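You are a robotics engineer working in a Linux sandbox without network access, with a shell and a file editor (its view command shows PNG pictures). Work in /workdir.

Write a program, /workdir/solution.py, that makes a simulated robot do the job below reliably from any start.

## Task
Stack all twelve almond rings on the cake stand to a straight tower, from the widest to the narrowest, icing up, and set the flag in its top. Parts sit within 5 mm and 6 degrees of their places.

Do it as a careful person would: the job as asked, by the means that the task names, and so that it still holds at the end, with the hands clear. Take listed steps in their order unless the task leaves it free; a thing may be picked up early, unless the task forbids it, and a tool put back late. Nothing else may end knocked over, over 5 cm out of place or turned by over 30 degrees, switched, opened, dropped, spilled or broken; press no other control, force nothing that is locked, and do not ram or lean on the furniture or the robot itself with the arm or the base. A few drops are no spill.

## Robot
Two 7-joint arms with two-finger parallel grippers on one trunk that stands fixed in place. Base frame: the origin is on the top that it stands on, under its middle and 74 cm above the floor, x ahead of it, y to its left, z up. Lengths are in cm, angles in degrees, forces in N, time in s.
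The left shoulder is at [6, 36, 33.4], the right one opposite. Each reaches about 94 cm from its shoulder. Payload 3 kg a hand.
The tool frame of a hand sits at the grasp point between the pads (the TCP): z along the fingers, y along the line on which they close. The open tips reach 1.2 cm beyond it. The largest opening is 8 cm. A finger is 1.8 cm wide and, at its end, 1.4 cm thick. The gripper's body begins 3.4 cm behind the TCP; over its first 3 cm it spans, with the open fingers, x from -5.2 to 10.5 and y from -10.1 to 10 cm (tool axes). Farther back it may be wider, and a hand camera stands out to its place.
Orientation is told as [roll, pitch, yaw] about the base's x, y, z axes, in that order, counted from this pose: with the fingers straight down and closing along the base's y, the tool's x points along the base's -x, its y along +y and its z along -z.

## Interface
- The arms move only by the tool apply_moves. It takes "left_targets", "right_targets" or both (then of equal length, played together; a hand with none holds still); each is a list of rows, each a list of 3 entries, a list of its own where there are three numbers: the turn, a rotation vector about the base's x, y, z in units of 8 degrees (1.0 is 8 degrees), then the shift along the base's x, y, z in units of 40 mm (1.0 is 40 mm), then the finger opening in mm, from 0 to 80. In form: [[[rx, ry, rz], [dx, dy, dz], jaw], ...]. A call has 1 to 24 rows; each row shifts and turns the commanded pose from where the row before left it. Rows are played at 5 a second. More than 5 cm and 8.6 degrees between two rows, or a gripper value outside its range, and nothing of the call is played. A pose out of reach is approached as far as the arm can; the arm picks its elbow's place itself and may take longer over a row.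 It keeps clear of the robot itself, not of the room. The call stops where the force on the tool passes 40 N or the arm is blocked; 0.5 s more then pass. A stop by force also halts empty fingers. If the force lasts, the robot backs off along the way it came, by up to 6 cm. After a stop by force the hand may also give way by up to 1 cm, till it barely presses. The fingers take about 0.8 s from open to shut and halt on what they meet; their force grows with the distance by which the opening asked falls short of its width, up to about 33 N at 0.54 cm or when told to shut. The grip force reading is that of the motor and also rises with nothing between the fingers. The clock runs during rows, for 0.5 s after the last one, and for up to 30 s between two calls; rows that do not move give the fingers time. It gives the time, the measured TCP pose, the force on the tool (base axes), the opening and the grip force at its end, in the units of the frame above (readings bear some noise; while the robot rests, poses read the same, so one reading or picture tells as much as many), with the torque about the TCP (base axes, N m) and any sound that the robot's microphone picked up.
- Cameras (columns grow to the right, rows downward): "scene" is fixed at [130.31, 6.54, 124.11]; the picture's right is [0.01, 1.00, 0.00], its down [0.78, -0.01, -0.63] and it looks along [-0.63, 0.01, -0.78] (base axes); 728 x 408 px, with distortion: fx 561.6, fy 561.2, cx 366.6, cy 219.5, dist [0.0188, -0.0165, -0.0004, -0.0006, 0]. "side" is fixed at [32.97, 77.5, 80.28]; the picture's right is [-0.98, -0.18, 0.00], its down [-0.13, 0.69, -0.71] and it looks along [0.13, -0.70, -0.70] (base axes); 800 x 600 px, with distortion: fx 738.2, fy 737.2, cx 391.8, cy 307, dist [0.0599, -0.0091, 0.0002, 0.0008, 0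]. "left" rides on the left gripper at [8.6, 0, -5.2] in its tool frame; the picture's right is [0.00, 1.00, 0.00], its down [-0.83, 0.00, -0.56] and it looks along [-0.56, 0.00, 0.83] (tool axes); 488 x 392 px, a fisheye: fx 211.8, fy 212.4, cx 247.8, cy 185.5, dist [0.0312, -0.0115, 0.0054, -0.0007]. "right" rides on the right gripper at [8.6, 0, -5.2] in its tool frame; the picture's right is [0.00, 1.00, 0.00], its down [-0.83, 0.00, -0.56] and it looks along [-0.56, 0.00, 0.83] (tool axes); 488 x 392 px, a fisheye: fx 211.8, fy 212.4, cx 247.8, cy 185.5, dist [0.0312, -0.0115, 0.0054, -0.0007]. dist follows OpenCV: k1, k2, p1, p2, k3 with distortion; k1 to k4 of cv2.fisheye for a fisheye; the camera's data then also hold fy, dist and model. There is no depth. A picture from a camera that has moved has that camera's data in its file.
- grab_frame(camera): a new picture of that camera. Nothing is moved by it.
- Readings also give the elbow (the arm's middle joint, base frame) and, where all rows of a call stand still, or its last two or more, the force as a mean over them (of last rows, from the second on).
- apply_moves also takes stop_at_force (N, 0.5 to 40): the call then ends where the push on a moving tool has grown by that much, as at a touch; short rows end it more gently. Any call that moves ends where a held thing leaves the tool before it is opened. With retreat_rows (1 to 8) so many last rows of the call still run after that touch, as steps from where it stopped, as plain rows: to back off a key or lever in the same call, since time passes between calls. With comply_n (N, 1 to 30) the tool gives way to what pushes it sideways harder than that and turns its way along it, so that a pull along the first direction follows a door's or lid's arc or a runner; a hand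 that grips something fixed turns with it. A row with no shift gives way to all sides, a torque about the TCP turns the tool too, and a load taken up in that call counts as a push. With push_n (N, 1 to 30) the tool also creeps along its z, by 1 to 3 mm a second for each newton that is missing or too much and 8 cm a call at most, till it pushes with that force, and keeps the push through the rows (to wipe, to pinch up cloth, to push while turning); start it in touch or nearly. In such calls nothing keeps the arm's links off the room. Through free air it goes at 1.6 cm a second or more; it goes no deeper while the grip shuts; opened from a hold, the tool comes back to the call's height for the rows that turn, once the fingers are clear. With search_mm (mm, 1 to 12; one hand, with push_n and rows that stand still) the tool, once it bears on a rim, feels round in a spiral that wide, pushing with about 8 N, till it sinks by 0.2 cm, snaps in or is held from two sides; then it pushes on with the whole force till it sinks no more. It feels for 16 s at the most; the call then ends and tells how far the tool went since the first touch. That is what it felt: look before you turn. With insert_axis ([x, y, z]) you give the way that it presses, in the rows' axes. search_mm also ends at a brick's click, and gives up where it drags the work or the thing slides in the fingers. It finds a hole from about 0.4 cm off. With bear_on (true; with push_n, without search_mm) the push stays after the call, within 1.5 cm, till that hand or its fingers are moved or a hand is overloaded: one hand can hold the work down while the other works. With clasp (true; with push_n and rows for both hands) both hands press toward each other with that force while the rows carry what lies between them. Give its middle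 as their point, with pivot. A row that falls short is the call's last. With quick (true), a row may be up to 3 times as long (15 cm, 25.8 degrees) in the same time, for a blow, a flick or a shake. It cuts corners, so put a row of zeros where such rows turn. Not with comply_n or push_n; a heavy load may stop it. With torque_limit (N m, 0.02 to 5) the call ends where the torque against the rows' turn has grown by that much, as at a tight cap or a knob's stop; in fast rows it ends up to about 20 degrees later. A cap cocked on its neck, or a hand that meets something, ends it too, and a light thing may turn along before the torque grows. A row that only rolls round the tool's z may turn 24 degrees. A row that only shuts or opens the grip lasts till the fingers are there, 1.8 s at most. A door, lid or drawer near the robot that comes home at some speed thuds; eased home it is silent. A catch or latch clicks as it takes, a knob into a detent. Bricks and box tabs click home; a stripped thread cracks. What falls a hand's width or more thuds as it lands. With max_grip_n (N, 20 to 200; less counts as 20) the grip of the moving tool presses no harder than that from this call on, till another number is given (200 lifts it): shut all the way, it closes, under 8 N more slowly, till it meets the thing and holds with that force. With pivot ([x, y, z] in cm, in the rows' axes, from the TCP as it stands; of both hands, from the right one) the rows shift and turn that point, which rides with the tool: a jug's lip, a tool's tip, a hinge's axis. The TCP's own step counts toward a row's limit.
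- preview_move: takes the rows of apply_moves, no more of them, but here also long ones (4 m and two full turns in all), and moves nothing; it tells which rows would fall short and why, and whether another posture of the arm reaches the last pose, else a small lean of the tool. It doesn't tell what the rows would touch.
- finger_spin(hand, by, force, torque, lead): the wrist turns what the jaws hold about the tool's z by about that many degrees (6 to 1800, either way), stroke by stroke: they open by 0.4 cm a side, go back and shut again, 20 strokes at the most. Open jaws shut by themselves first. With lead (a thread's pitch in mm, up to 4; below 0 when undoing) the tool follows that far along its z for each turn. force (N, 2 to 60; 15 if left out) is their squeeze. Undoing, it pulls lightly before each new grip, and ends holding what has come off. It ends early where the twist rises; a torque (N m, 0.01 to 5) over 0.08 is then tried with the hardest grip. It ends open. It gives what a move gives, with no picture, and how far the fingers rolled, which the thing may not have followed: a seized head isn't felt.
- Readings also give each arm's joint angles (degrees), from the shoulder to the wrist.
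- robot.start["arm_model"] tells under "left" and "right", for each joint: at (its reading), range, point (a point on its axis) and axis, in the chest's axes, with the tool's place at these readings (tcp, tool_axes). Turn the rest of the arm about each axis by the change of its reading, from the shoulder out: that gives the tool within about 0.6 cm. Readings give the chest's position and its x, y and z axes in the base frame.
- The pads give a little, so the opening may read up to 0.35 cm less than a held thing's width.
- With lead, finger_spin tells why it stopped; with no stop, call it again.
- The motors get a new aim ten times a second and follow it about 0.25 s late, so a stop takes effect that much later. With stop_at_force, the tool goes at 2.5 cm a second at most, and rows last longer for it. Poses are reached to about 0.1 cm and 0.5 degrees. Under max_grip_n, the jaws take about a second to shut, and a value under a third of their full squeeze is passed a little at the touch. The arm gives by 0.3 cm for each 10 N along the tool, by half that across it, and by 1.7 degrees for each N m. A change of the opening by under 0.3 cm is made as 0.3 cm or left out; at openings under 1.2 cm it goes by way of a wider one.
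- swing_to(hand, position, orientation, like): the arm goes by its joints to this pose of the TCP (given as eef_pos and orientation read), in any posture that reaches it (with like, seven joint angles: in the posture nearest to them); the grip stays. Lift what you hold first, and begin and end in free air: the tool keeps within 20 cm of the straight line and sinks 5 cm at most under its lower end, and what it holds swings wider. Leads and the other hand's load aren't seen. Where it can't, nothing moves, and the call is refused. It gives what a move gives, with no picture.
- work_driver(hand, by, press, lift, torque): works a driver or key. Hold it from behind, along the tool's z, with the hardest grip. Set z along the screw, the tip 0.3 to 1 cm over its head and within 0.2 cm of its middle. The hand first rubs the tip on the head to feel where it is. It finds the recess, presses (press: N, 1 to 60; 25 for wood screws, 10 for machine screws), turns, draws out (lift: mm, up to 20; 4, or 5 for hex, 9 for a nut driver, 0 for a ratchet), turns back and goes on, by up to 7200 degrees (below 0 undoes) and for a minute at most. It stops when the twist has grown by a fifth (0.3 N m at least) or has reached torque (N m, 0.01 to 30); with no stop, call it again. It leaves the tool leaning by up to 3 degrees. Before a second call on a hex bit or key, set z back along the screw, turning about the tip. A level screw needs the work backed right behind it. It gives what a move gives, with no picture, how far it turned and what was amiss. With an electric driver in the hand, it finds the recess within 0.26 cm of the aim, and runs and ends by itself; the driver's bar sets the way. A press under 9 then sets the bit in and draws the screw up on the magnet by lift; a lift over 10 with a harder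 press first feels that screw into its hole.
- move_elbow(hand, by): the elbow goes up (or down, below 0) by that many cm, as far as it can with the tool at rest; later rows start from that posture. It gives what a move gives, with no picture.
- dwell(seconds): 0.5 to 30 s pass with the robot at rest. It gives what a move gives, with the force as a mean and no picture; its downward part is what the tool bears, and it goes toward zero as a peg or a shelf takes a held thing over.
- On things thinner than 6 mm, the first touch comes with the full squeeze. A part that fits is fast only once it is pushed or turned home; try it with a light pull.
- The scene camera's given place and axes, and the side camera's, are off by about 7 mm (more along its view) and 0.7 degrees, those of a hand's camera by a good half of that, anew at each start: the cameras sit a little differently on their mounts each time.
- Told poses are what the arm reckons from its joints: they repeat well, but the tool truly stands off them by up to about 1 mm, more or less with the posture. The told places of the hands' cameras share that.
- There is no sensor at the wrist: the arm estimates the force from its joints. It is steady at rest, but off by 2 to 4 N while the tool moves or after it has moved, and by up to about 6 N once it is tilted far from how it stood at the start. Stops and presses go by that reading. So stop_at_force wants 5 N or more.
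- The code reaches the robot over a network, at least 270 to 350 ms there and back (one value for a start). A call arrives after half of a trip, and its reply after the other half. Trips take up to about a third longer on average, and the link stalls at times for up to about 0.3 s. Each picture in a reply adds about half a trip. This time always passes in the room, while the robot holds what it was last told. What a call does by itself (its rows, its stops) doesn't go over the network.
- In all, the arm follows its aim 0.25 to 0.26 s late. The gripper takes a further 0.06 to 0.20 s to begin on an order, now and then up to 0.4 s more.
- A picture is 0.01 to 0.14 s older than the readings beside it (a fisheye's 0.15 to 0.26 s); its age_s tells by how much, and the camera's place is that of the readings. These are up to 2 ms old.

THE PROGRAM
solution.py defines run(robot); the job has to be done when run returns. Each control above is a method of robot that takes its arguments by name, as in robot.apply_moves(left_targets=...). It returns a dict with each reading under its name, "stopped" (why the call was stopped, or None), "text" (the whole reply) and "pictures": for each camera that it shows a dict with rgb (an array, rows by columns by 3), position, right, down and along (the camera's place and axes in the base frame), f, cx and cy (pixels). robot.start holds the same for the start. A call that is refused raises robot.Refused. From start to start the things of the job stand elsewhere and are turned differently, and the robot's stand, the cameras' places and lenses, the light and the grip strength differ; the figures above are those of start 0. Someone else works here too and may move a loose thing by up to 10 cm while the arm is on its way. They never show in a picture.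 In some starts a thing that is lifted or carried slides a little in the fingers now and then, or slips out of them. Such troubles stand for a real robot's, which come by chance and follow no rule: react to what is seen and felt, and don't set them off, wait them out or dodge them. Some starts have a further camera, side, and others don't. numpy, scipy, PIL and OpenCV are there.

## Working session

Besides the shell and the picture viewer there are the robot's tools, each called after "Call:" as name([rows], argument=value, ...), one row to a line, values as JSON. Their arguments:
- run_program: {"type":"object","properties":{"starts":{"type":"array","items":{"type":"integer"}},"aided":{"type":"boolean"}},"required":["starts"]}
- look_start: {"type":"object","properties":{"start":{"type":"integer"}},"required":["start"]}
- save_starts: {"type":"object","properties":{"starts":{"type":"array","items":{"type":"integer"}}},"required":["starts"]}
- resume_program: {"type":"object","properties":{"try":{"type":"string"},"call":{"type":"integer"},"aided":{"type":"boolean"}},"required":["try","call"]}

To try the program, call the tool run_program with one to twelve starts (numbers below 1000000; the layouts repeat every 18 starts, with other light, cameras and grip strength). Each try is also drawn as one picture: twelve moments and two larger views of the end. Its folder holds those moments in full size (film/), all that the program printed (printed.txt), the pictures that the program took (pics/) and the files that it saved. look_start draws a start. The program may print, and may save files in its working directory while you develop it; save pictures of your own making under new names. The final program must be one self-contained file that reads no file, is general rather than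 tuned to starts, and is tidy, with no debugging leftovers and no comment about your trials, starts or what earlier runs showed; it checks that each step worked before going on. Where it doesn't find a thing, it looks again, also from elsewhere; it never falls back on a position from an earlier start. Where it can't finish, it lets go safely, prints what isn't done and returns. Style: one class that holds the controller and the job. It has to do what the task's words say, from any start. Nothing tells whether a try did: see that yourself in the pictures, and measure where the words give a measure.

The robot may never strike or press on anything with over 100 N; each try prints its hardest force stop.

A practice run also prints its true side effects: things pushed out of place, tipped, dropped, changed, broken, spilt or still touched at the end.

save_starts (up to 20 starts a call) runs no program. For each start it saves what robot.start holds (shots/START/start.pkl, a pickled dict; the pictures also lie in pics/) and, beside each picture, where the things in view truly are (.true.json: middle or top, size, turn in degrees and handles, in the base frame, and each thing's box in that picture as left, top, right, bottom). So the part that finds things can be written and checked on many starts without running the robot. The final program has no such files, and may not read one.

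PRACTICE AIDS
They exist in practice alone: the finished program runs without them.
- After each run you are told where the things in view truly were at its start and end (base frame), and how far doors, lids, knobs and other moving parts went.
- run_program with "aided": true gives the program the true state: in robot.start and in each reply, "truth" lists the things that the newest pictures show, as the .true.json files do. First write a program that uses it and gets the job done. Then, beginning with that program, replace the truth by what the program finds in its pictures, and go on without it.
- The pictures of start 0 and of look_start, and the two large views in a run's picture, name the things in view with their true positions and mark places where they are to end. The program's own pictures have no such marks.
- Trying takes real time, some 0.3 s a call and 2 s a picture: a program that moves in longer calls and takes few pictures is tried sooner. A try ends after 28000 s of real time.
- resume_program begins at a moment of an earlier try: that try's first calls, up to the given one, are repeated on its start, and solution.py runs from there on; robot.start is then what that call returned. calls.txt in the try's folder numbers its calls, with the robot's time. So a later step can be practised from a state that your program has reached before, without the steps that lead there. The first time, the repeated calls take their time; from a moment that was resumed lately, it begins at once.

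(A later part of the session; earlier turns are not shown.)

```bash
cd /workdir/dev && wc -l p1_vision.py p2_job.py && cat mk.sh && cat p1_vision.py
```

```text
  575 p1_vision.py
  762 p2_job.py
 1337 total
#!/bin/bash
cd /workdir/dev
if [ "$1" = final ]; then cat p1_vision.py p2_job.py > ../solution.py; else cat p1_vision.py p2_job.py p3_dev.py $1 > ../solution.py; fi
python3 -c "import ast;ast.parse(open('/workdir/solution.py').read())" && wc -l ../solution.py
"""Stacks twelve almond rings on the cake stand and sets the flag in the top.

All things are measured with a hand camera: a ring by its zigzag of icing, the
stand by its two blue circles, the flag by its marzipan foot and its cross.
Lengths are in cm and angles in degrees; a pose is a 4 x 4 matrix in the base frame.
"""
from contextlib import suppress
from functools import lru_cache
from itertools import product
from types import SimpleNamespace

import cv2
import numpy as np
from scipy.ndimage import maximum_filter1d
from scipy.spatial.transform import Rotation

# Rings. The frame of a ring lies in its middle, with z toward the icing.
DIAMETERS = [round(14.0 - 0.8 * k, 1) for k in range(12)]
RING_HEIGHT = 1.3
WALL = 1.6
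TRAY_FLOOR = 0.4
TRAY_RIM = 1.3
ICING_PITCH = 1.85
# Half a tooth of icing, from its inner tip outward: radius from the ring's edge, and height.
ICING_RADIUS = [-1.07, -0.975, -0.62, -0.235, 0.0, 0.02, 0.0]
ICING_HEIGHT = [0.655, 0.655, 0.655, 0.54, 0.23, -0.2, -0.35]
TOOTH_SAMPLES = 12

# Cake stand. Its frame lies in the middle of its top.
STAND_RADIUS = 9.5
STAND_TOP = 3.4
STAND_CIRCLES = (7.41, 9.01)
STAND = "stand"

# Flag. Its frame lies in the middle of the marzipan, with z up the stick and x along the cloth.
MARZIPAN_RADIUS = 1.56
MARZIPAN_HALF_HEIGHT = 1.1
MARZIPAN_ROUNDING = 0.62
PEG_TIP = 1.57
PEG_SINKS = 1.0
STICK_TOP = 6.03
STICK_WIDTH = 0.25
CLOTH_X = (0.15, 4.9)
CLOTH_Z = (2.8, 5.75)
FLAG_HEIGHT = TRAY_FLOOR + PEG_TIP
FLAG = "flag"

# Hand, in the tool frame.
TOOL_DOWN = np.diag([-1.0, 1.0, -1.0])
FINGER_TIP = 1.2
FINGER_HALF_WIDTH = 0.9
FINGER_THICKNESS = 1.4
PALM = -3.4
CAMERA = np.array([8.6, 0.0, -5.2])
CAMERA_AXIS = np.array([-0.56, 0.0, 0.83])
SIDES = ("left", "right")

# Handling.
WIDEST_HELD_OUTSIDE = 7.6
GRIP_FORCE = 12.0
GRIP_RANGE = (5.0, 18.0)
PINCH_FORCE = 1.2
PINCH_STROKE = 2.35
PAD_STIFFNESS = 60.0
TIP_ROOM = 0.2
HOVER = 1.5
OVERLOOK = 9.0
SIDE_ROOM = 2.5
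HEAD_ROOM = 1.3
PLACE_TOLERANCE = 0.35
TILT_TOLERANCE = 4.0
MOST_TRIES = 8

# Scores from which a thing counts as seen.
RING_CLEAR = 0.85
RING_SEEN = 0.7
RING_FOLLOWED = 0.62
STAND_SEEN = 0.7
STAND_FOLLOWED = 0.5
CLOTH_SEEN = 0.3

MAP_CELL = 0.125
UP = np.array([0.0, 0.0, 1.0])


# ---------------------------------------------------------------- geometry

def turn(vector):
    """Rotation matrix of a rotation vector in degrees."""
    return Rotation.from_rotvec(vector, degrees=True).as_matrix()


def turn_between(start, end):
    """Rotation vector in degrees that takes one rotation matrix to another."""
    return Rotation.from_matrix(end @ start.T).as_rotvec(degrees=True)


def frame(position=(0, 0, 0), rotation=np.eye(3)):
    pose = np.eye(4)
    pose[:3, :3], pose[:3, 3] = rotation, position
    return pose


def shifted(pose, shift):
    return frame(pose[:3, 3] + shift, pose[:3, :3])


def backed(pose, distance):
    """A tool pose drawn back along its fingers."""
    return pose @ frame(-UP * distance)


def tipped(pose, angles):
    """The pose tipped by each of these angles, toward all sides."""
    return [pose @ frame(rotation=turn(heading(direction) * angle))
            for angle in angles for direction in np.arange(0, 360, 600 / max(angle, 1))]


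def placed(pose, points):
    return points @ pose[:3, :3].T + pose[:3, 3]


def heading(angle):
    """Level unit vectors at these angles from the x axis."""
    angle = np.radians(angle)
    return np.stack([np.cos(angle), np.sin(angle), np.zeros_like(angle)], -1)


def bearing(vector):
    return np.degrees(np.arctan2(vector[1], vector[0]))


def wrapped(angle):
    return (angle + 180) % 360 - 180


def unit(vectors):
    return vectors / (np.linalg.norm(vectors, axis=-1, keepdims=True) + 1e-12)


def tilt_of(pose):
    return np.degrees(np.arccos(np.clip(pose[2, 2], -1, 1)))


def levelled(pose):
    """The pose with its z axis turned upright by the shortest way."""
    return frame(pose[:3, 3], turn(unit(np.cross(pose[:3, 2], UP)) * tilt_of(pose)) @ pose[:3, :3])


def level_distance(a, b):
    return np.linalg.norm(a[:2, 3] - b[:2, 3])


def grid(*values):
    return np.array(list(product(*values)), float)


# ---------------------------------------------------------------- pictures

def blurred(image, sigma):
    return cv2.GaussianBlur(image, (0, 0), sigma)


def make_view(picture, tool, opening):
    """A hand camera's picture with maps of its white lines on brown, its blue lines on white and its colours."""
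    red, green, blue = (picture["rgb"][..., k].astype(np.float32) for k in range(3))
    disc = cv2.getStructuringElement(cv2.MORPH_ELLIPSE, (9, 9))
    light = blurred(red, 3) + 15
    warmth = blurred((red - blue) / (red + 10), 0.7)
    brown = np.clip((cv2.morphologyEx(warmth, cv2.MORPH_CLOSE, disc) - 0.05) / 0.15, 0, 1)
    white = np.clip((0.45 - cv2.morphologyEx(warmth, cv2.MORPH_CLOSE, disc)) / 0.15, 0, 1)
    pale = (blue - 0.4 * red) / 0.6
    icing = 2 * brown * (blurred(pale, 0.8) - blurred(pale, 2)) / light
    circles = 2 * white * (blurred(red, 2.5) - blurred(red, 1)) / light
    red, green, blue = (blurred(channel, 0.7) for channel in (red, green, blue))
    total = red + green + blue + 20
    rosiness = red + blue - 2 * green
    pink = (rosiness > np.maximum(0.11 * total, 16)) & (blue - green > -0.05 * total) & (red > blue)
    pink &= rosiness > 0.5 * cv2.dilate(rosiness * pink, np.ones((7, 7)))
    view = SimpleNamespace(
        told_centre=np.array(picture["position"], float),
        told_axes=np.array([picture["right"], picture["down"], picture["along"]], float),
        focal=np.array([picture["f"], picture["fy"]]), middle=np.array([picture["cx"], picture["cy"]]),
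        distortion=np.array(picture["dist"], float), size=np.array(red.shape[::-1]), tool=tool, opening=opening,
        icing=icing, circles=circles, red=red,
        pink=cv2.morphologyEx(pink.astype(np.uint8), cv2.MORPH_OPEN, np.ones((3, 3))),
        blue=np.clip(((blue - red) / total + 0.02) / 0.14, 0, 1),
        yellow=np.clip((2 * green - red - blue) / total / 0.1, 0, 1))
    return mounted(view, np.zeros(6))


def mounted(view, mount):
    """Corrects a view for how the camera sits on its mount (a turn and a shift in its own axes)."""
    view.centre = view.told_centre + mount[3:] @ view.told_axes
    view.axes = turn(mount[:3]).T @ view.told_axes
    return view


def project(view, points):
    local = (points - view.centre) @ view.axes.T
    off_axis = np.hypot(local[..., 0], local[..., 1]) + 1e-9
    angle = np.minimum(np.arctan2(off_axis, local[..., 2]), 1.6)
    bent = angle * np.polyval(np.r_[view.distortion[::-1], 1], angle ** 2)
    return local[..., :2] * (bent / off_axis)[..., None] * view.focal + view.middle


def ray(view, pixel):
    plane = (np.asarray(pixel, float) - view.middle) / view.focal
    bent = angle = np.linalg.norm(plane)
    for _ in range(6):
        angle = bent / np.polyval(np.r_[view.distortion[::-1], 1], angle ** 2)
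    return np.r_[unit(plane) * np.sin(angle), np.cos(angle)] @ view.axes


def lookup(image, pixels):
    """Interpolated values of an image at a two-dimensional array of pixels."""
    return cv2.remap(image, pixels.astype(np.float32), None, cv2.INTER_LINEAR)


def in_picture(view, pixels, border=4):
    inside = ((pixels >= border) & (pixels < view.size - border)).all(-1)
    return inside & (np.linalg.norm(pixels - view.middle, axis=-1) < 0.485 * view.size[0] - border)


def in_sight(view, points, screens=()):
    """Which points show in the picture, hidden neither by the hand nor by the (diameter, pose) rings."""
    seen = in_picture(view, project(view, points))
    to_tool = np.linalg.inv(view.tool)
    eye = placed(to_tool, view.centre)
    sight = placed(to_tool, points) - eye + 1e-9
    half = view.opening / 2
    boxes = [((-6, -10.5, -15), (2.4, 10.5, PALM + 0.2))]
    for side in (-1, 1):
        boxes.append(((-1, side * (half - 0.05), -1.2), (1, side * (half + 1.55), 1.3)))
        boxes.append(((-1.2, side * (half + 0.5), PALM), (1.2, side * (half + 2.9), -0.6)))
    for box in boxes:
        cuts = (np.array(box)[:, None] - eye) / sight
        enter, leave = cuts.min(0).max(-1), cuts.max(0).min(-1)
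        seen &= (enter > leave) | (enter > 1) | (leave < 0)
    for diameter, pose in screens:
        to_ring = np.linalg.inv(pose)
        eye = placed(to_ring, view.centre)
        sight = placed(to_ring, points) - eye
        for height in (-0.45, 0.0, 0.5):
            share = (height - eye[2]) / (sight[:, 2] + 1e-9)
            radius = np.linalg.norm(eye[:2] + share[:, None] * sight[:, :2], axis=1)
            seen &= (share < 0) | (share > 1) | (abs(radius - (diameter - WALL) / 2) > WALL / 2 + 0.05)
    return seen


def plane_map(view, image, plane, half_span):
    """The image as it looks on a square of the plane's x and y; nil where that is out of the picture."""
    steps = np.arange(-round(half_span / MAP_CELL), round(half_span / MAP_CELL) + 1) * MAP_CELL
    x, y = np.meshgrid(steps, steps)
    pixels = project(view, placed(plane, np.stack([x, y, np.zeros_like(x)], -1)))
    return lookup(image, pixels) * in_picture(view, pixels), steps


# ---------------------------------------------------------------- line patterns: icing and circles

def teeth_of(diameter):
    return round(np.pi * diameter / ICING_PITCH)


@lru_cache(None)
def icing_pattern(diameter):
    """Points along a ring's icing, with the points halfway between its lines as 'blank'."""
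    teeth = teeth_of(diameter)
    knots = np.linspace(0, 0.5, len(ICING_RADIUS))

    def curve(phase):
        fold = abs(phase % 1 - 0.5)
        radius = diameter / 2 + np.interp(fold, knots, ICING_RADIUS)
        return radius[:, None] * heading(phase * 360 / teeth) + np.interp(fold, knots, ICING_HEIGHT)[:, None] * UP

    phase = (np.arange(teeth * TOOTH_SAMPLES) + 0.5) / TOOTH_SAMPLES
    points = curve(phase)
    outward = heading(phase * 360 / teeth)
    normals = unit(points - outward * (diameter - WALL) / 2 + points[:, 2:] * UP)
    gap = np.where(abs(phase % 1 - 0.5) < 0.25, np.round(phase), np.floor(phase) + 0.5)
    blank = np.linalg.norm(points[:, :2], axis=1)[:, None] * heading(gap * 360 / teeth) + points[:, 2:] * UP
    return SimpleNamespace(image="icing", points=points, tangents=unit(curve(phase + 0.01) - points),
                           normals=normals, blank=blank, group=np.floor(phase).astype(int))


@lru_cache(None)
def stand_pattern():
    angles = np.tile(np.arange(0.0, 360, 3), 2)
    radii = np.repeat(STAND_CIRCLES, len(angles) // 2)[:, None]
    return SimpleNamespace(image="circles", points=radii * heading(angles), tangents=heading(angles + 90),
                           normals=np.tile(UP, (len(angles), 1)), blank=np.mean(STAND_CIRCLES) * heading(angles),
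                           group=(angles // 15).astype(int))


def facing(view, pattern, pose, screens):
    points = placed(pose, pattern.points)
    toward = (unit(view.centre - points) * (pattern.normals @ pose[:3, :3].T)).sum(1)
    return np.flatnonzero((toward > 0.25) & in_sight(view, points, screens))


def trace(view, pattern, pose, reach, screens=()):
    """Looks across the pattern's lines for their crests: the points that found one, its pixel and direction."""
    index = facing(view, pattern, pose, screens)
    if not len(index):
        return np.zeros((0, 3)), np.zeros((0, 2)), np.zeros((0, 2))
    points = placed(pose, pattern.points[index])
    pixels = project(view, points)
    across = unit(project(view, points + 0.02 * pattern.tangents[index] @ pose[:3, :3].T) - pixels)[:, ::-1] * [1, -1]
    offsets = np.arange(-reach, reach + 0.1, 0.5)
    profile = lookup(getattr(view, pattern.image), pixels[:, None] + offsets[:, None] * across[:, None])
    crest = np.argmax(profile * (1 - 0.3 * (offsets / reach) ** 2), 1).clip(1, len(offsets) - 2)
    before, top, after = (profile[np.arange(len(index)), crest + k] for k in (-1, 0, 1))
    bend = np.maximum(2 * top - before - after, 1e-6)
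    found = (top > 0.07) & (abs(after - before) < 3 * bend)
    pixels += (offsets[crest] + 0.25 * (after - before) / bend)[:, None] * across
    return pattern.points[index][found], pixels[found], across[found]


def misfit(view, points, pixels, across):
    """Distances in pixels of points from their crests, and how they change as the points move."""
    now = project(view, points)
    slopes = [((project(view, points + 1e-3 * axis) - now) * across).sum(1) * 1e3 for axis in np.eye(3)]
    return ((now - pixels) * across).sum(1), np.stack(slopes, 1)


def motion_slopes(slopes, levers, rotation):
    """Slopes for a turn in degrees and a shift, both in the axes of the given rotation."""
    return np.hstack([np.radians(np.cross(levers, slopes)) @ rotation, slopes @ rotation])


def robust_step(errors, slopes, drift, spread, scale):
    """Least-squares step that discounts stray errors and keeps the drift within its spread."""
    step = np.zeros(len(spread))
    stiffness = (0.7 / np.asarray(spread)) ** 2
    for _ in range(4):
        weighted = slopes.T / (1 + ((errors + slopes @ step) / scale) ** 2)
        step = -np.linalg.solve(weighted @ slopes + np.diag(stiffness), weighted @ errors + stiffness * drift)
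    return step


def fit_pose(view, pattern, guess, spread, screens=()):
    """Moves a pose till the pattern's lines lie on their crests in the picture."""
    pose = guess
    for reach in (4, 3, 2, 1.5, 1.5):
        local, pixels, across = trace(view, pattern, pose, reach, screens)
        if len(local) < 12:
            break
        points = placed(pose, local)
        errors, slopes = misfit(view, points, pixels, across)
        moved = np.linalg.inv(guess) @ pose
        drift = np.r_[turn_between(np.eye(3), moved[:3, :3]), moved[:3, 3]]
        step = robust_step(errors, motion_slopes(slopes, points - pose[:3, 3], pose[:3, :3]), drift, spread, reach / 3)
        pose = pose @ frame(step[3:], turn(step[:3]))
    return pose


def match(view, pattern, pose, screens=(), least_shown=0.2):
    """The share of the pattern's lines that stands out, from -1 to 1; nil where too little of it is in sight."""
    index = facing(view, pattern, pose, screens)
    groups = np.bincount(pattern.group[index], minlength=pattern.group.max() + 1) >= 4
    if groups.sum() < max(3, least_shown * len(groups)):
        return 0.0
    pixels = project(view, placed(pose, np.stack([pattern.points[index], pattern.blank[index]])))
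    line, blank = lookup(getattr(view, pattern.image), pixels)
    return float(np.clip((line - blank) / 0.04, -1, 1).mean())


def closeness(view, pattern, pose, screens=()):
    """The share of the pattern's points in sight that lie right on a crest."""
    local, pixels, across = trace(view, pattern, pose, 2, screens)
    points = placed(pose, local)
    errors = ((project(view, points) - pixels) * across).sum(1)
    close = abs(errors) < 0.5 + 0.03 * view.focal[0] / np.linalg.norm(points - view.centre, axis=1)
    return close.sum() / max(len(facing(view, pattern, pose, screens)), 1)


def peaks(response, steps, count, border):
    """The strongest local maxima of a map that keep a distance from its border, as (size, x, y, value)."""
    within = abs(steps) <= steps[-1] - border
    size = (abs(response) * within * within[:, None]).astype(np.float32)
    rows, columns = np.nonzero((size >= cv2.dilate(size, np.ones((9, 9)))) & (size > 0))
    order = np.argsort(-size[rows, columns])[:count]
    return [(size[r, c], steps[c], steps[r], response[r, c]) for r, c in zip(rows[order], columns[order])]


def polar_cells(radius):
    steps = np.arange(-round(radius / MAP_CELL), round(radius / MAP_CELL) + 1) * MAP_CELL
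    return np.hypot(steps, steps[:, None]), np.arctan2(steps[:, None], steps)


def correlate(image, kernel):
    kernel = (kernel / abs(kernel).sum()).astype(np.float32)
    return cv2.filter2D(image.astype(np.float32), -1, kernel, borderType=cv2.BORDER_CONSTANT)


def ring_guesses(icing_map, steps, plane, diameter, count):
    """Poses on a plane where the icing has this ring's number of teeth, as (strength, pose)."""
    teeth = teeth_of(diameter)
    radius, angle = polar_cells(diameter / 2)
    inward = radius - diameter / 2
    weight = np.cos(np.interp(inward, ICING_RADIUS[:5], np.arange(5) * np.pi / 6)) * (inward > -1.2) * (inward < -0.1)
    response = (correlate(icing_map, weight * np.cos(teeth * angle))
                + 1j * correlate(icing_map, weight * np.sin(teeth * angle)))
    return [(size, plane @ frame((x, y, -ICING_HEIGHT[0]), turn(UP * np.angle(-value, deg=True) / teeth)))
            for size, x, y, value in peaks(response, steps, count, diameter / 2)]


def fit_ring(view, diameter, guess, screens=(), least_shown=0.2):
    """How well a ring matches near a guess, and its pose."""
    pattern = icing_pattern(diameter)
    pose = fit_pose(view, pattern, guess, (15, 15, 20, 2, 2, 1), screens)
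    score = match(view, pattern, pose, screens, least_shown)
    return (score + closeness(view, pattern, pose, screens)) / 2 if score > 0 else 0.0, pose


def refit_ring(view, diameter, guess, screens=(), least_shown=0.2):
    """Like fit_ring, but starts again from nudged poses while the match is poor."""
    best = fit_ring(view, diameter, guess, screens, least_shown)
    for nudge in np.random.default_rng(0).normal(size=(24, 6)):
        if best[0] > RING_CLEAR:
            break
        nudged = best[1] @ frame(0.12 * nudge[:3], turn(1.5 * nudge[3:]))
        best = max(best, fit_ring(view, diameter, nudged, screens, least_shown), key=lambda fit: fit[0])
    return best


def find_ring(view, diameter, around, span, screens=(), least_shown=0.2):
    """Searches for a ring within a span of each of the given poses, in their planes."""
    guesses = []
    for pose in around:
        plane = pose @ frame(UP * ICING_HEIGHT[0])
        guesses += ring_guesses(*plane_map(view, view.icing, plane, diameter / 2 + span), plane, diameter, 2)
    guesses.sort(key=lambda guess: -guess[0])
    fits = [fit_ring(view, diameter, pose, screens, least_shown) for _, pose in guesses[:30]]
    fits.sort(key=lambda fit: -fit[0])
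    fits = [refit_ring(view, diameter, pose, screens, least_shown) for _, pose in fits[:3]]
    return max(fits, key=lambda fit: fit[0], default=(0.0, around[0]))


def resting_poses(diameter, near, floor):
    """Poses in which a ring can rest on a floor near a point, level or leaning on something."""
    return [shifted(pose, (x, y, floor + RING_HEIGHT / 2 + diameter / 2 * np.sin(np.radians(tilt_of(pose)))))
            for x, y in grid((-7, 0, 7), (-7, 0, 7)) for pose in tipped(frame((*near[:2], 0)), (0, 12, 24, 36, 48))]


def fit_stand(view, guess, screens=(), height_spread=0.005):
    pose = fit_pose(view, stand_pattern(), guess, (0.001, 0.001, 0.001, 2, 2, height_spread), screens)
    return match(view, stand_pattern(), pose, screens), pose


def find_stand(view, middle, span):
    """Searches for the stand at three heights, since a camera that isn't yet checked sees it too high or low."""
    radius, _ = polar_cells(STAND_RADIUS)
    lines, gap = (sum(np.exp(-((radius - r) / 0.2) ** 2) for r in radii)
                  for radii in (STAND_CIRCLES, [np.mean(STAND_CIRCLES)]))
    fits = []
    for height in (0, -0.8, 0.8):
        plane = frame((middle[0], middle[1], STAND_TOP + height))
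        circle_map, steps = plane_map(view, view.circles, plane, span + STAND_RADIUS)
        response = np.maximum(correlate(circle_map, lines - 2 * gap), 0)
        fits += [fit_stand(view, shifted(plane, (x, y, 0)), height_spread=1)
                 for _, x, y, _ in peaks(response, steps, 3, STAND_RADIUS)]
    return max(fits, key=lambda fit: fit[0], default=(0.0, None))


def fit_mount(stand, sightings):
    """The camera's mount and the stand's pose that make (view, traced circles) sightings agree, and the error left."""
    mount, spread = np.zeros(6), np.array([1, 1, 1, 0.7, 0.7, 0.7, 3, 3, 0.001, 2, 2, 1])
    for scale in (6, 3, 1, 0.6, 0.5, 0.5):
        errors, slopes = [], []
        for view, (local, pixels, across) in sightings:
            points = placed(stand, local)
            error, slope = misfit(mounted(view, mount), points, pixels, across)
            errors.append(error)
            slopes.append(np.hstack([-motion_slopes(slope, points - view.centre, view.told_axes.T),
                                     motion_slopes(slope, points - stand[:3, 3], stand[:3, :3])]))
        errors = np.concatenate(errors)
        step = robust_step(errors, np.vstack(slopes), np.r_[mount, np.zeros(6)], spread, scale)
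        mount, stand = mount + step[:6], stand @ frame(step[9:], turn(step[6:9]))
    return mount, stand, float(np.median(abs(errors)))


# ---------------------------------------------------------------- the flag

OUTLINE_DIRECTIONS = heading(np.arange(0.0, 360, 15))[:, :2]
UPRIGHT = turn(np.arange(0.0, 360, 5)[:, None] * UP)


@lru_cache(None)
def marzipan_surface():
    arc = heading(np.arange(-90.0, 91, 15) + 1e-6)
    radius = MARZIPAN_RADIUS - MARZIPAN_ROUNDING * (1 - arc[:, 0])
    height = np.sign(arc[:, 1]) * (MARZIPAN_HALF_HEIGHT - MARZIPAN_ROUNDING) + MARZIPAN_ROUNDING * arc[:, 1]
    return (radius[:, None, None] * heading(np.arange(0.0, 360, 10)) + height[:, None, None] * UP).reshape(-1, 3)


def pink_blobs(view):
    """Roundish pink patches that lie wholly in the picture, as (rough middle in space, outline).

    An outline tells how far the patch reaches in each direction. It is NaN where the cloth may hide the edge.
    """
    count, labels = cv2.connectedComponents(cv2.dilate(view.pink, np.ones((11, 11))))
    near_cloth = cv2.dilate(np.maximum(view.blue, view.yellow), np.ones((7, 7))) > 0.8
    blobs = []
    for patch in range(1, count):
        pixels = np.argwhere(labels * view.pink == patch)[:, ::-1]
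        if len(pixels) < 60 or not in_picture(view, pixels, 2).all():
            continue
        reach = pixels @ OUTLINE_DIRECTIONS.T
        outline = reach.max(0) + 0.3
        widths = outline[:12] + outline[12:]
        middle = OUTLINE_DIRECTIONS.T @ outline / 12
        rims = [ray(view, middle + direction * widths[k % 12] / 2) for k, direction in enumerate(OUTLINE_DIRECTIONS)]
        sine = np.percentile(np.linalg.norm(np.cross(rims, ray(view, middle)), axis=1), 75)
        columns, rows = pixels[reach.argmax(0)].T
        outline[near_cloth[rows, columns]] = np.nan
        if widths.min() > 0.45 * widths.max() and len(pixels) > 0.5 * widths.mean() ** 2 and np.isnan(outline).sum() < 16:
            blobs.append((view.centre + ray(view, middle) * MARZIPAN_RADIUS / sine, outline))
    return blobs


def fit_marzipan(outlines, guess, spread):
    """Shifts the flag's pose till the marzipan has these (view, outline); also gives the error in pixels."""
    def errors_at(pose):
        points = placed(pose, marzipan_surface())
        errors = np.concatenate([(project(view, points) @ OUTLINE_DIRECTIONS.T).max(0) - outline
                                 for view, outline in outlines])
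        return errors[np.isfinite(errors)]

    pose = guess
    for scale in (8, 3, 1, 0.7, 0.7):
        errors = errors_at(pose)
        slopes = np.stack([(errors_at(shifted(pose, 0.01 * axis)) - errors) / 0.01 for axis in np.eye(3)], 1)
        pose = shifted(pose, robust_step(errors, slopes, pose[:3, 3] - guess[:3, 3], spread, scale))
    return pose, float(np.median(abs(errors_at(pose))))


@lru_cache(None)
def cloth_points(count):
    """About this many points on the blue fields of the cloth, on its yellow cross and just outside it."""
    shares = np.random.default_rng(0).uniform((-0.12, -0.2), (1.12, 1.2), (count, 2))
    points = np.insert((CLOTH_X[0], CLOTH_Z[0]) + shares * np.ptp((CLOTH_X, CLOTH_Z), axis=1), 1, 0, axis=1)
    inside = (abs(shares - 0.5) < 0.5).all(1)
    cross = inside & (abs(shares - (6 / 16, 5 / 10)) < (1 / 16, 1 / 10)).any(1)
    return points[inside & ~cross], points[cross], points[~inside]


def cloth_scores(views, position, rotations, count):
    """How like the flag's cloth the pictures look for each of these rotations, from about 0 to 1."""
    scores = np.zeros(len(rotations))
    for view in views:
        fields, cross, outside = (project(view, position + points @ rotations.transpose(0, 2, 1))
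                                  for points in cloth_points(count))
        scores += (lookup(view.blue, fields).mean(1) + 0.5 * lookup(view.yellow - view.blue, cross).mean(1)
                   - 0.7 * lookup(view.blue, outside).mean(1))
    return scores / (1.5 * len(views))


def fit_cloth(views, position, rotations):
    """The flag's pose about its marzipan, searched for near these rotations, and its score."""
    scores = cloth_scores(views, position, rotations, 60)
    for step, kept, count in ((5, 40, 100), (2.5, 20, 200), (1.2, 8, 600), (0.6, 4, 1500), (0.6, 2, 1500)):
        nudges = turn(grid(*[(-step, 0, step)] * 3))
        rotations = (nudges[:, None] @ rotations[np.argsort(-scores)[:kept]]).reshape(-1, 3, 3)
        scores = cloth_scores(views, position, rotations, count)
    return frame(position, rotations[np.argmax(scores)]), float(scores.max())


def fit_flag(outlines, middle):
    """The flag's pose from (view, outline) of its marzipan, the cloth's score, and the outlines' error."""
    views = [view for view, _ in outlines]
    pose, _ = fit_marzipan(outlines, frame(middle), (9, 9, 9))
    pose, _ = fit_cloth(views, pose[:3, 3], np.vstack([UPRIGHT, Rotation.random(12000, random_state=0).as_matrix()]))
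    pose, error = fit_marzipan(outlines, pose, (9, 9, 9))
    return *fit_cloth(views, pose[:3, 3], pose[None, :3, :3]), error
```

```bash
cd /workdir/dev && sed -n 1,390p p2_job.py
```

```text
# ---------------------------------------------------------------- the hand and the room it needs

def hand_rotation(yaw, lean=0.0, roll=0.0):
    """Fingers down at this yaw; a lean above nil lifts the camera's side, a roll tips the hand sideways."""
    return turn(UP * yaw) @ turn((roll, lean, 0.0)) @ TOOL_DOWN


def hand_angles(rotation):
    """The yaw, lean and roll of a hand's rotation."""
    upright = levelled(frame(rotation=rotation @ TOOL_DOWN))[:3, :3]
    roll, lean, _ = turn_between(np.eye(3), upright.T @ rotation @ TOOL_DOWN)
    return np.array([bearing(upright[:, 0]), lean, roll])


def finger_points(opening):
    faces = opening / 2 + np.array([0.0, FINGER_THICKNESS])
    tips = grid((-FINGER_HALF_WIDTH, 0, FINGER_HALF_WIDTH), np.r_[faces, -faces], [FINGER_TIP])
    return np.vstack([tips, grid((-1.2, 1.2), (-opening / 2 - 2.9, opening / 2 + 2.9), [-0.6])])


@lru_cache(None)
def body_points():
    """Points on the underside of the palm, the camera and the wrist."""
    palm = grid(np.arange(-4.5, 3.1, 1.5), np.linspace(-10, 10, 14), [PALM])
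    camera = grid(np.arange(4.5, 10.6, 1.5), (-1.5, 0, 1.5), [PALM])
    return np.vstack([palm, camera, 8 * heading(np.arange(0.0, 360, 15)) - 13 * UP])


def ring_points(diameter):
    return diameter / 2 * heading(np.arange(0.0, 360, 15)) - RING_HEIGHT / 2 * UP


def flag_points():
    foot = MARZIPAN_RADIUS * heading(np.arange(0.0, 360, 45)) - MARZIPAN_HALF_HEIGHT * UP
    cloth = grid(np.linspace(0, CLOTH_X[1], 7), [0], CLOTH_Z)
    return np.vstack([foot, cloth, np.linspace(-PEG_TIP, STICK_TOP, 9)[:, None] * UP])


def ring_obstacle(diameter, pose):
    """An obstacle is an upright tube: x, y, the radius and half the thickness of its wall, and its top."""
    top = pose[2, 3] + RING_HEIGHT / 2 + diameter / 2 * np.sin(np.radians(max(0, tilt_of(pose) - 3)))
    return pose[0, 3], pose[1, 3], (diameter - WALL) / 2, WALL / 2, top


def gaps(poses, points, obstacles):
    """How far each point of a body lies beside each obstacle and above it, in each of the body's poses."""
    world = np.einsum("nij,pj->npi", poses[:, :3, :3], points) + poses[:, None, :3, 3]
    radius = np.hypot(world[..., :1] - obstacles[:, 0], world[..., 1:2] - obstacles[:, 1])
    return abs(radius - obstacles[:, 2]) - obstacles[:, 3], world[..., 2:] - obstacles[:, 4]


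def clearance(poses, points, obstacles):
    return np.maximum(*gaps(poses, points, obstacles)).min((1, 2))


def tightness(room, least, ample):
    """A cost that is nil for ample room and grows to 1 at the least room; less is ruled out."""
    return np.where(room < least, np.inf, np.clip((ample - room) / (ample - least), 0, 1) ** 2)


def held_width(diameter):
    """The opening at which the pads touch a ring: round its outside if it is small, else across its wall."""
    return diameter - 0.04 if diameter <= WIDEST_HELD_OUTSIDE else WALL + 0.02


def ring_grips(diameter):
    """Ways to take a ring, as tool poses in its frame."""
    poses = []
    radii = [0] if diameter <= WIDEST_HELD_OUTSIDE else np.array([-1, 1]) * (diameter - WALL - 0.08) / 2
    for yaw, lean in product(np.arange(0.0, 360, 10), (-14, -7, 0, 14, 28, 42)):
        rotation = hand_rotation(yaw, lean)
        height = TIP_ROOM - RING_HEIGHT / 2 - (finger_points(0)[:12] @ rotation[2]).min()
        poses += [frame(heading(yaw + 90) * radius + UP * height, rotation) for radius in radii]
    return np.array(poses)


def ring_openings(diameter):
    """Choices of (opening, least room beside the fingers, cost) for going down on a ring."""
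    width = held_width(diameter)
    if diameter <= WIDEST_HELD_OUTSIDE:
        return [(min(8.0, width + 1.3), 0.1, 0.0), (min(8.0, width + 0.45), 0.0, 1.5)]
    return [(width + 0.8, 0.1, 0.0), (width + 0.17, -0.2, 3.0)]


def flag_grips():
    """Ways to take the flag, as (tool pose in its frame, width): by its stick or, lying flat, by its marzipan."""
    leans = [(180, lean) for lean in range(0, 71, 14)] + [(0, lean) for lean in range(-56, 15, 14)]
    grips = [(frame(UP * 4.2, hand_rotation(yaw, lean)), STICK_WIDTH) for yaw, lean in leans]
    return grips + [(backed(frame(UP * 0.7, hand_rotation(yaw, 76)), 0.4), 2 * MARZIPAN_RADIUS)
                    for yaw in range(60, 301, 10)]


def rim_risk(view, poses, opening, diameter, ring):
    """From 0 to 1, how likely the fingers outside a ring are to land on the dark rim of its tray."""
    faces = opening / 2 + np.arange(0.3, 2.2, 0.3)
    points = np.einsum("nij,pj->npi", poses[:, :3, :3], grid((-1.2, 0, 1.2), np.r_[faces, -faces], [0.9]))
    points += poses[:, None, :3, 3]
    outside = np.linalg.norm(points[..., :2] - ring[:2, 3], axis=-1) > diameter / 2 + 0.6
    seen = in_sight(view, points.reshape(-1, 3), [(diameter, ring)]).reshape(outside.shape) & outside
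    if not seen.any():
        return np.zeros(len(poses))
    brightness = lookup(view.red, project(view, points))
    darkest = np.where(seen, brightness / np.percentile(brightness[seen], 75), 1).min(1)
    unseen = 1 - seen.sum(1) / np.maximum(outside.sum(1), 1)
    return np.maximum(np.clip((0.65 - darkest) / 0.25, 0, 1), 0.4 * unseen)


# ---------------------------------------------------------------- the job

def label(name):
    return f"{name} cm ring" if name in DIAMETERS else name


def sits_right(name, pose, place):
    error = pose[:3, 3] - place
    print(f"The {label(name)} is {np.linalg.norm(error):.2f} cm and {tilt_of(pose):.1f} degrees off its place.")
    return np.hypot(*error[:2]) < PLACE_TOLERANCE and abs(error[2]) < 0.45 and tilt_of(pose) < TILT_TOLERANCE


class Setback(Exception):
    """A step didn't work; the job goes on from what is seen next."""


class CakeBuilder:
    """Controls the arm that works, keeps track of where the things are, and does the job."""

    def __init__(self, robot):
        self.robot = robot
        self.reading = robot.start
        self.side = None
        self.aim = None
        self.opening = None
        self.mounts = {side: np.zeros(6) for side in SIDES}
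        self.view = None
        self.stand = None
        self.tower = []
        self.loose = {}
        self.last_seen = {}
        self.flag = None
        self.flag_is_set = False
        self.snags = []
        self.load = None
        self.tries = 0

    # ------------------------------------------------------------ arm

    def use(self, side):
        self.side = side
        self.aim, self.opening = self.tool(), min(self.read("width"), 8.0)

    def read(self, name):
        return self.reading[f"{self.side}_{name}"]

    def tool(self):
        rotation = Rotation.from_euler("xyz", self.read("orientation"), degrees=True)
        return frame(self.read("eef_pos"), rotation.as_matrix() @ TOOL_DOWN)

    def shoulder(self, side=None):
        return np.array(self.robot.start["arm_model"][side or self.side]["point"][0]) * (1, 1, 0)

    def easy_yaw(self, position):
        """The yaw at which the wrist is amid its range, with the hand at this position."""
        arm = self.robot.start["arm_model"][self.side]
        return bearing(position - self.shoulder()) + np.sign(arm["axis"][6][2]) * np.mean(arm["range"][6])

    def twist(self, pose):
        return wrapped(hand_angles(pose[:3, :3])[0] - self.easy_yaw(pose[:3, 3]))

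    def crowding(self, poses):
        """By how much the wrist and the palm are too near the feet of the arms and of the trunk."""
        other = SIDES[1 - SIDES.index(self.side)]
        feet = np.array([(*self.shoulder()[:2], 0, 14, 99), (*self.shoulder(other)[:2], 0, 0, 99), (0, 0, 0, -6, 99)])
        wrist = gaps(poses, np.array([-25 * UP]), feet)[0].min((1, 2))
        palm = gaps(poses, body_points()[:-24], feet)[0].min((1, 2))
        return np.maximum(0, 23 - wrist) + 3 * np.maximum(0, 12.5 - palm)

    def strain(self, poses):
        """A cost for tool poses that twist the wrist far, lean the hand or crowd the robot itself."""
        costs = [(self.twist(pose) / 100) ** 4 + (180 - tilt_of(pose)) / 7 for pose in poses]
        return costs + self.crowding(poses)

    def effort(self, poses):
        """The strain of tool poses, with a cost for the turn that leads there."""
        turning = np.array([abs(self.twist(pose) - self.twist(self.tool())) for pose in poses]) / 90
        return self.strain(poses) + turning

    def rows(self, poses, pace=np.inf, turn_pace=np.inf):
        rows, last = [], self.aim
        for pose in poses:
            shift, rotation = pose[:3, 3] - last[:3, 3], turn_between(last[:3, :3], pose[:3, :3])
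            count = int(max(np.linalg.norm(shift) / pace, np.linalg.norm(rotation) / turn_pace)) + 1
            rows += count * [[list(rotation / count / 8), list(shift / count / 4), 10 * self.opening]]
            last = pose
        return rows

    def still(self, count):
        return count * [[[0, 0, 0], [0, 0, 0], 10 * self.opening]]

    def play(self, rows, **options):
        """Plays rows and checks that the tool followed. The aim is kept within the arm's own play of the tool."""
        position, rotation = self.aim[:3, 3], self.aim[:3, :3]
        for row in rows:
            position, rotation = position + 4 * np.array(row[1]), turn(8 * np.array(row[0])) @ rotation
        self.reading = self.robot.apply_moves(**{f"{self.side}_targets": rows}, **options)
        tool = self.tool()
        lag, turn_lag = position - tool[:3, 3], turn_between(tool[:3, :3], rotation)
        self.aim = frame(tool[:3, 3] + lag.clip(-0.06, 0.06), turn(turn_lag.clip(-0.3, 0.3)) @ tool[:3, :3])
        if self.reading["stopped"] or np.linalg.norm(lag) > 0.7:
            raise Setback(f"the move was cut short ({self.reading['stopped'] or 'out of reach'})")

    def move(self, *poses, pace=3.5, **options):
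        """Moves the tool through the poses in straight lines."""
        rows = self.rows(poses, pace, 8.0) + self.still(1)
        for first in range(0, len(rows), 24):
            self.play(rows[first:first + 24], **options)

    def rise(self, height, pace=3.5):
        self.move(shifted(self.aim, UP * height), pace=pace)

    def set_fingers(self, opening, wait=3):
        self.opening = float(np.clip(opening, 0, 8))
        self.play(self.still(wait), max_grip_n=20)
        return self.read("width"), self.read("finger_force")

    def obstacles(self, without=None):
        rings = self.tower + [(diameter, pose) for diameter, (_, pose) in self.loose.items()]
        tubes = [(0, 0, 0, 1000, 0), *self.snags, *(ring_obstacle(*ring) for ring in rings if ring[0] != without)]
        if self.stand is not None:
            tubes.append((*self.stand[:2, 3], 0, STAND_RADIUS, STAND_TOP))
        if self.flag is not None and without != FLAG:
            tubes += [(x, y, 0, 0.5, z + 0.2) for x, y, z in placed(self.flag.pose, flag_points())]
            tubes.append((*self.flag.pose[:2, 3], 0, MARZIPAN_RADIUS, self.flag.pose[2, 3] + MARZIPAN_HALF_HEIGHT))
            if self.flag.cloth_score < CLOTH_SEEN:
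                tubes.append((*self.flag.pose[:2, 3], 0, CLOTH_X[1], self.flag.pose[2, 3] + STICK_TOP))
        return np.array(tubes, float)

    def route(self, goal):
        """Poses from here to the goal, on an arc round the shoulder, that keep the hand and its load above all things."""
        def polar(pose):
            out = pose[:3, 3] - self.shoulder()
            return np.r_[np.hypot(*out[:2]), bearing(out), out[2], self.twist(pose), hand_angles(pose[:3, :3])[1:]]

        start = self.aim
        first, last = polar(start), polar(goal)
        count = int(max(level_distance(start, goal) / 2.6, np.linalg.norm((last - first)[3:]) / 6)) + 2
        poses = []
        for radius, angle, height, twist, lean, roll in np.linspace(first, last, count):
            position = self.shoulder() + radius * heading(angle) + height * UP
            poses.append(frame(position, hand_rotation(twist + self.easy_yaw(position), lean, roll)))
        poses = np.array(poses)
        points = [body_points(), finger_points(self.opening)]
        if self.load:
            points.append(placed(self.load.pose, self.load.points))
            poses[:, 2, 3] = min(start[2, 3], goal[2, 3])
        beside, above = gaps(poses, np.vstack(points), self.obstacles())
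        heights = poses[:, 2, 3] + np.where(beside < SIDE_ROOM, HEAD_ROOM - above, 0).max((1, 2)).clip(0)
        heights = np.r_[start[2, 3], maximum_filter1d(heights, 3), goal[2, 3]]
        heights = np.minimum(np.maximum.accumulate(heights[1:-1]), np.maximum.accumulate(heights[-2:0:-1])[::-1])
        poses[:, 2, 3] = heights
        if start[2, 3] > heights[0]:
            poses[0] = start
        return [*poses, goal]

    def in_reach(self, goal, *beyond):
        route = self.route(goal)
        rows = self.rows([*route[:-1:len(route) // 16 + 1], goal, *beyond])
        return "every row is in reach" in self.robot.preview_move(**{f"{self.side}_targets": rows})["text"]

    def travel(self, goal):
        self.move(*self.route(goal))

    def first_in_reach(self, costs, stations):
        """The index of the cheapest choice whose stations(index) the arm can reach; setbacks shuffle the costs."""
        costs = costs + 0.7 * self.tries * np.random.default_rng(self.tries).random(len(costs))
        for index in np.argsort(costs)[:120]:
            if np.isfinite(costs[index]) and self.in_reach(*stations(index)):
                return index
        raise Setback("no clear pose is in reach")

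    def take_arm(self, side):
        """Parks the other arm high up on its own side, out of the way."""
        self.use(SIDES[1 - SIDES.index(side)])
        outward = 15 * np.sign(self.shoulder()[1])
        self.travel(frame(self.shoulder() + 65 * heading(outward) + 35 * UP, hand_rotation(outward)))
        self.use(side)
        self.opening = 2.4

    # ------------------------------------------------------------ looking

    def look(self):
        picture = self.robot.grab_frame(camera=self.side)["pictures"][self.side]
        self.view = mounted(make_view(picture, self.tool(), self.read("width")), self.mounts[self.side])
        return self.view

    def look_down_at(self, point, height, twists=(0, -50, 50, -100, 100)):
        """Takes a picture from above a point, or from as near to there as the arm gets."""
        inward = unit((self.shoulder() + (30, 0, 0) - point) * (1, 1, 0))
        poses = []
        for offset, twist in product((0, 7, 14), twists):
            camera = np.r_[point[:2], height] + offset * inward
            rotation = hand_rotation(self.easy_yaw(camera) + twist, 20)
            poses.append(frame(camera - rotation @ CAMERA, rotation))
        poses = np.array(poses)
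        costs = np.arange(len(poses)) + 2 * self.crowding(poses) + tightness(self.hand_room(poses), 1.5, 2)
        self.travel(poses[self.first_in_reach(costs, lambda index: [poses[index]])])
        return self.look()

    def hand_room(self, poses):
        return clearance(poses, np.vstack([body_points(), finger_points(self.opening)]), self.obstacles())

    def note_rings(self, view, span):
        """Updates the loose rings from a picture."""
        plane = frame((*view.tool[:2, 3], TRAY_FLOOR + RING_HEIGHT))
        icing_map, steps = plane_map(view, view.icing, plane, span)
        sightings = []
        for diameter in DIAMETERS[len(self.tower):]:
            guesses = [pose for _, pose in ring_guesses(icing_map, steps, plane, diameter, 3)]
            if diameter in self.loose:
                pose = self.loose[diameter][1]
                near = np.linalg.norm(pose[:3, 3] - view.centre) < 28
                if near and in_sight(view, placed(pose, ring_points(diameter) + UP), self.tower).all():
                    del self.loose[diameter]
                    guesses.append(pose)
            for guess in guesses:
                score, pose = fit_ring(view, diameter, guess, self.tower, least_shown=0.75)
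                if score > 0.5 and np.linalg.norm(pose[:3, 3] - view.centre) < 24:
                    score, pose = refit_ring(view, diameter, pose, self.tower, least_shown=0.75)
                sightings.append((score, pose, diameter))
        for sighting in sorted(sightings, key=lambda sighting: -sighting[0]):
            self.note_ring(*sighting)

    def note_ring(self, score, pose, diameter):
        """Records a sighting unless a better one stands for that ring, or for one of a like size at that spot."""
        rivals = [other for other, (_, place) in self.loose.items()
                  if other == diameter or (abs(other - diameter) < 2 and level_distance(pose, place) < 2.5)]
        if score > max([RING_SEEN] + [self.loose[other][0] for other in rivals]):
            self.loose = {other: ring for other, ring in self.loose.items() if other not in rivals}
            self.loose[diameter] = score, pose
            self.last_seen[diameter] = pose[:3, 3]

    def note_fallen_ring(self, view, diameter, near):
        """Looks near a point for a ring that leans on other things or lies on them."""
        for floor in (TRAY_FLOOR, TRAY_FLOOR + RING_HEIGHT, STAND_TOP):
            if diameter not in self.loose:
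                score, pose = find_ring(view, diameter, resting_poses(diameter, near, floor), 4.5, self.tower, 0.5)
                if not self.tower or level_distance(pose, self.stand) > 2.5:
                    self.note_ring(score, pose, diameter)

    def note_flag(self, view):
        """Updates the flag from a picture that shows its marzipan over the stand or at the height of the trays."""
        for middle, outline in pink_blobs(view):
            distance = np.linalg.norm(middle - view.centre)
            if abs(middle[2] - FLAG_HEIGHT) < 0.15 * distance < 7:
                middle[2] = FLAG_HEIGHT
            elif self.stand is None or level_distance(frame(middle), self.stand) > STAND_RADIUS:
                continue
            pose, error = fit_marzipan([(view, outline)], frame(middle), (9, 9, 0.01))
            pose, score = fit_cloth([view], pose[:3, 3], UPRIGHT)
            moved = self.flag is None or level_distance(pose, self.flag.pose) > 1.5
            if error < 2.5 and (moved or score > min(self.flag.cloth_score, 2 * CLOTH_SEEN)):
                self.record_flag(pose, score)

    def record_flag(self, pose, cloth_score):
        self.flag, self.last_seen[FLAG] = SimpleNamespace(pose=pose, cloth_score=cloth_score), pose[:3, 3]

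    def note_all(self, view, span=34):
        self.note_rings(view, span)
        self.note_flag(view)
        if self.stand is None:
            score, pose = find_stand(view, view.tool[:3, 3], span)
            if score > STAND_SEEN:
                self.stand = frame((*pose[:2, 3], STAND_TOP))
                self.last_seen[STAND] = pose[:3, 3]

    def knows(self, name):
        return {STAND: self.stand is not None, FLAG: self.flag is not None}.get(name, name in self.loose)

    def search(self, name):
        """Looks over the table for a thing, spot by spot outward from where it was last seen."""
        near = self.last_seen.get(name, self.last_seen.get(STAND, np.array([40.0, 0, 0])))
        spots = np.vstack([np.zeros((1, 3)), 22 * heading(np.arange(45.0, 360, 90)),
                           26 * heading(np.arange(0.0, 360, 90)), 44 * heading(np.arange(0.0, 360, 30))]) + near
        if name in self.last_seen:
            spots = np.insert(spots, 1, near + 9 * heading(np.arange(0.0, 360, 120)), axis=0)
        for spot in spots:
            if self.knows(name):
                return
            if spot[0] < 4 or min(np.linalg.norm((spot - self.shoulder(side))[:2]) for side in SIDES) < 10:
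```

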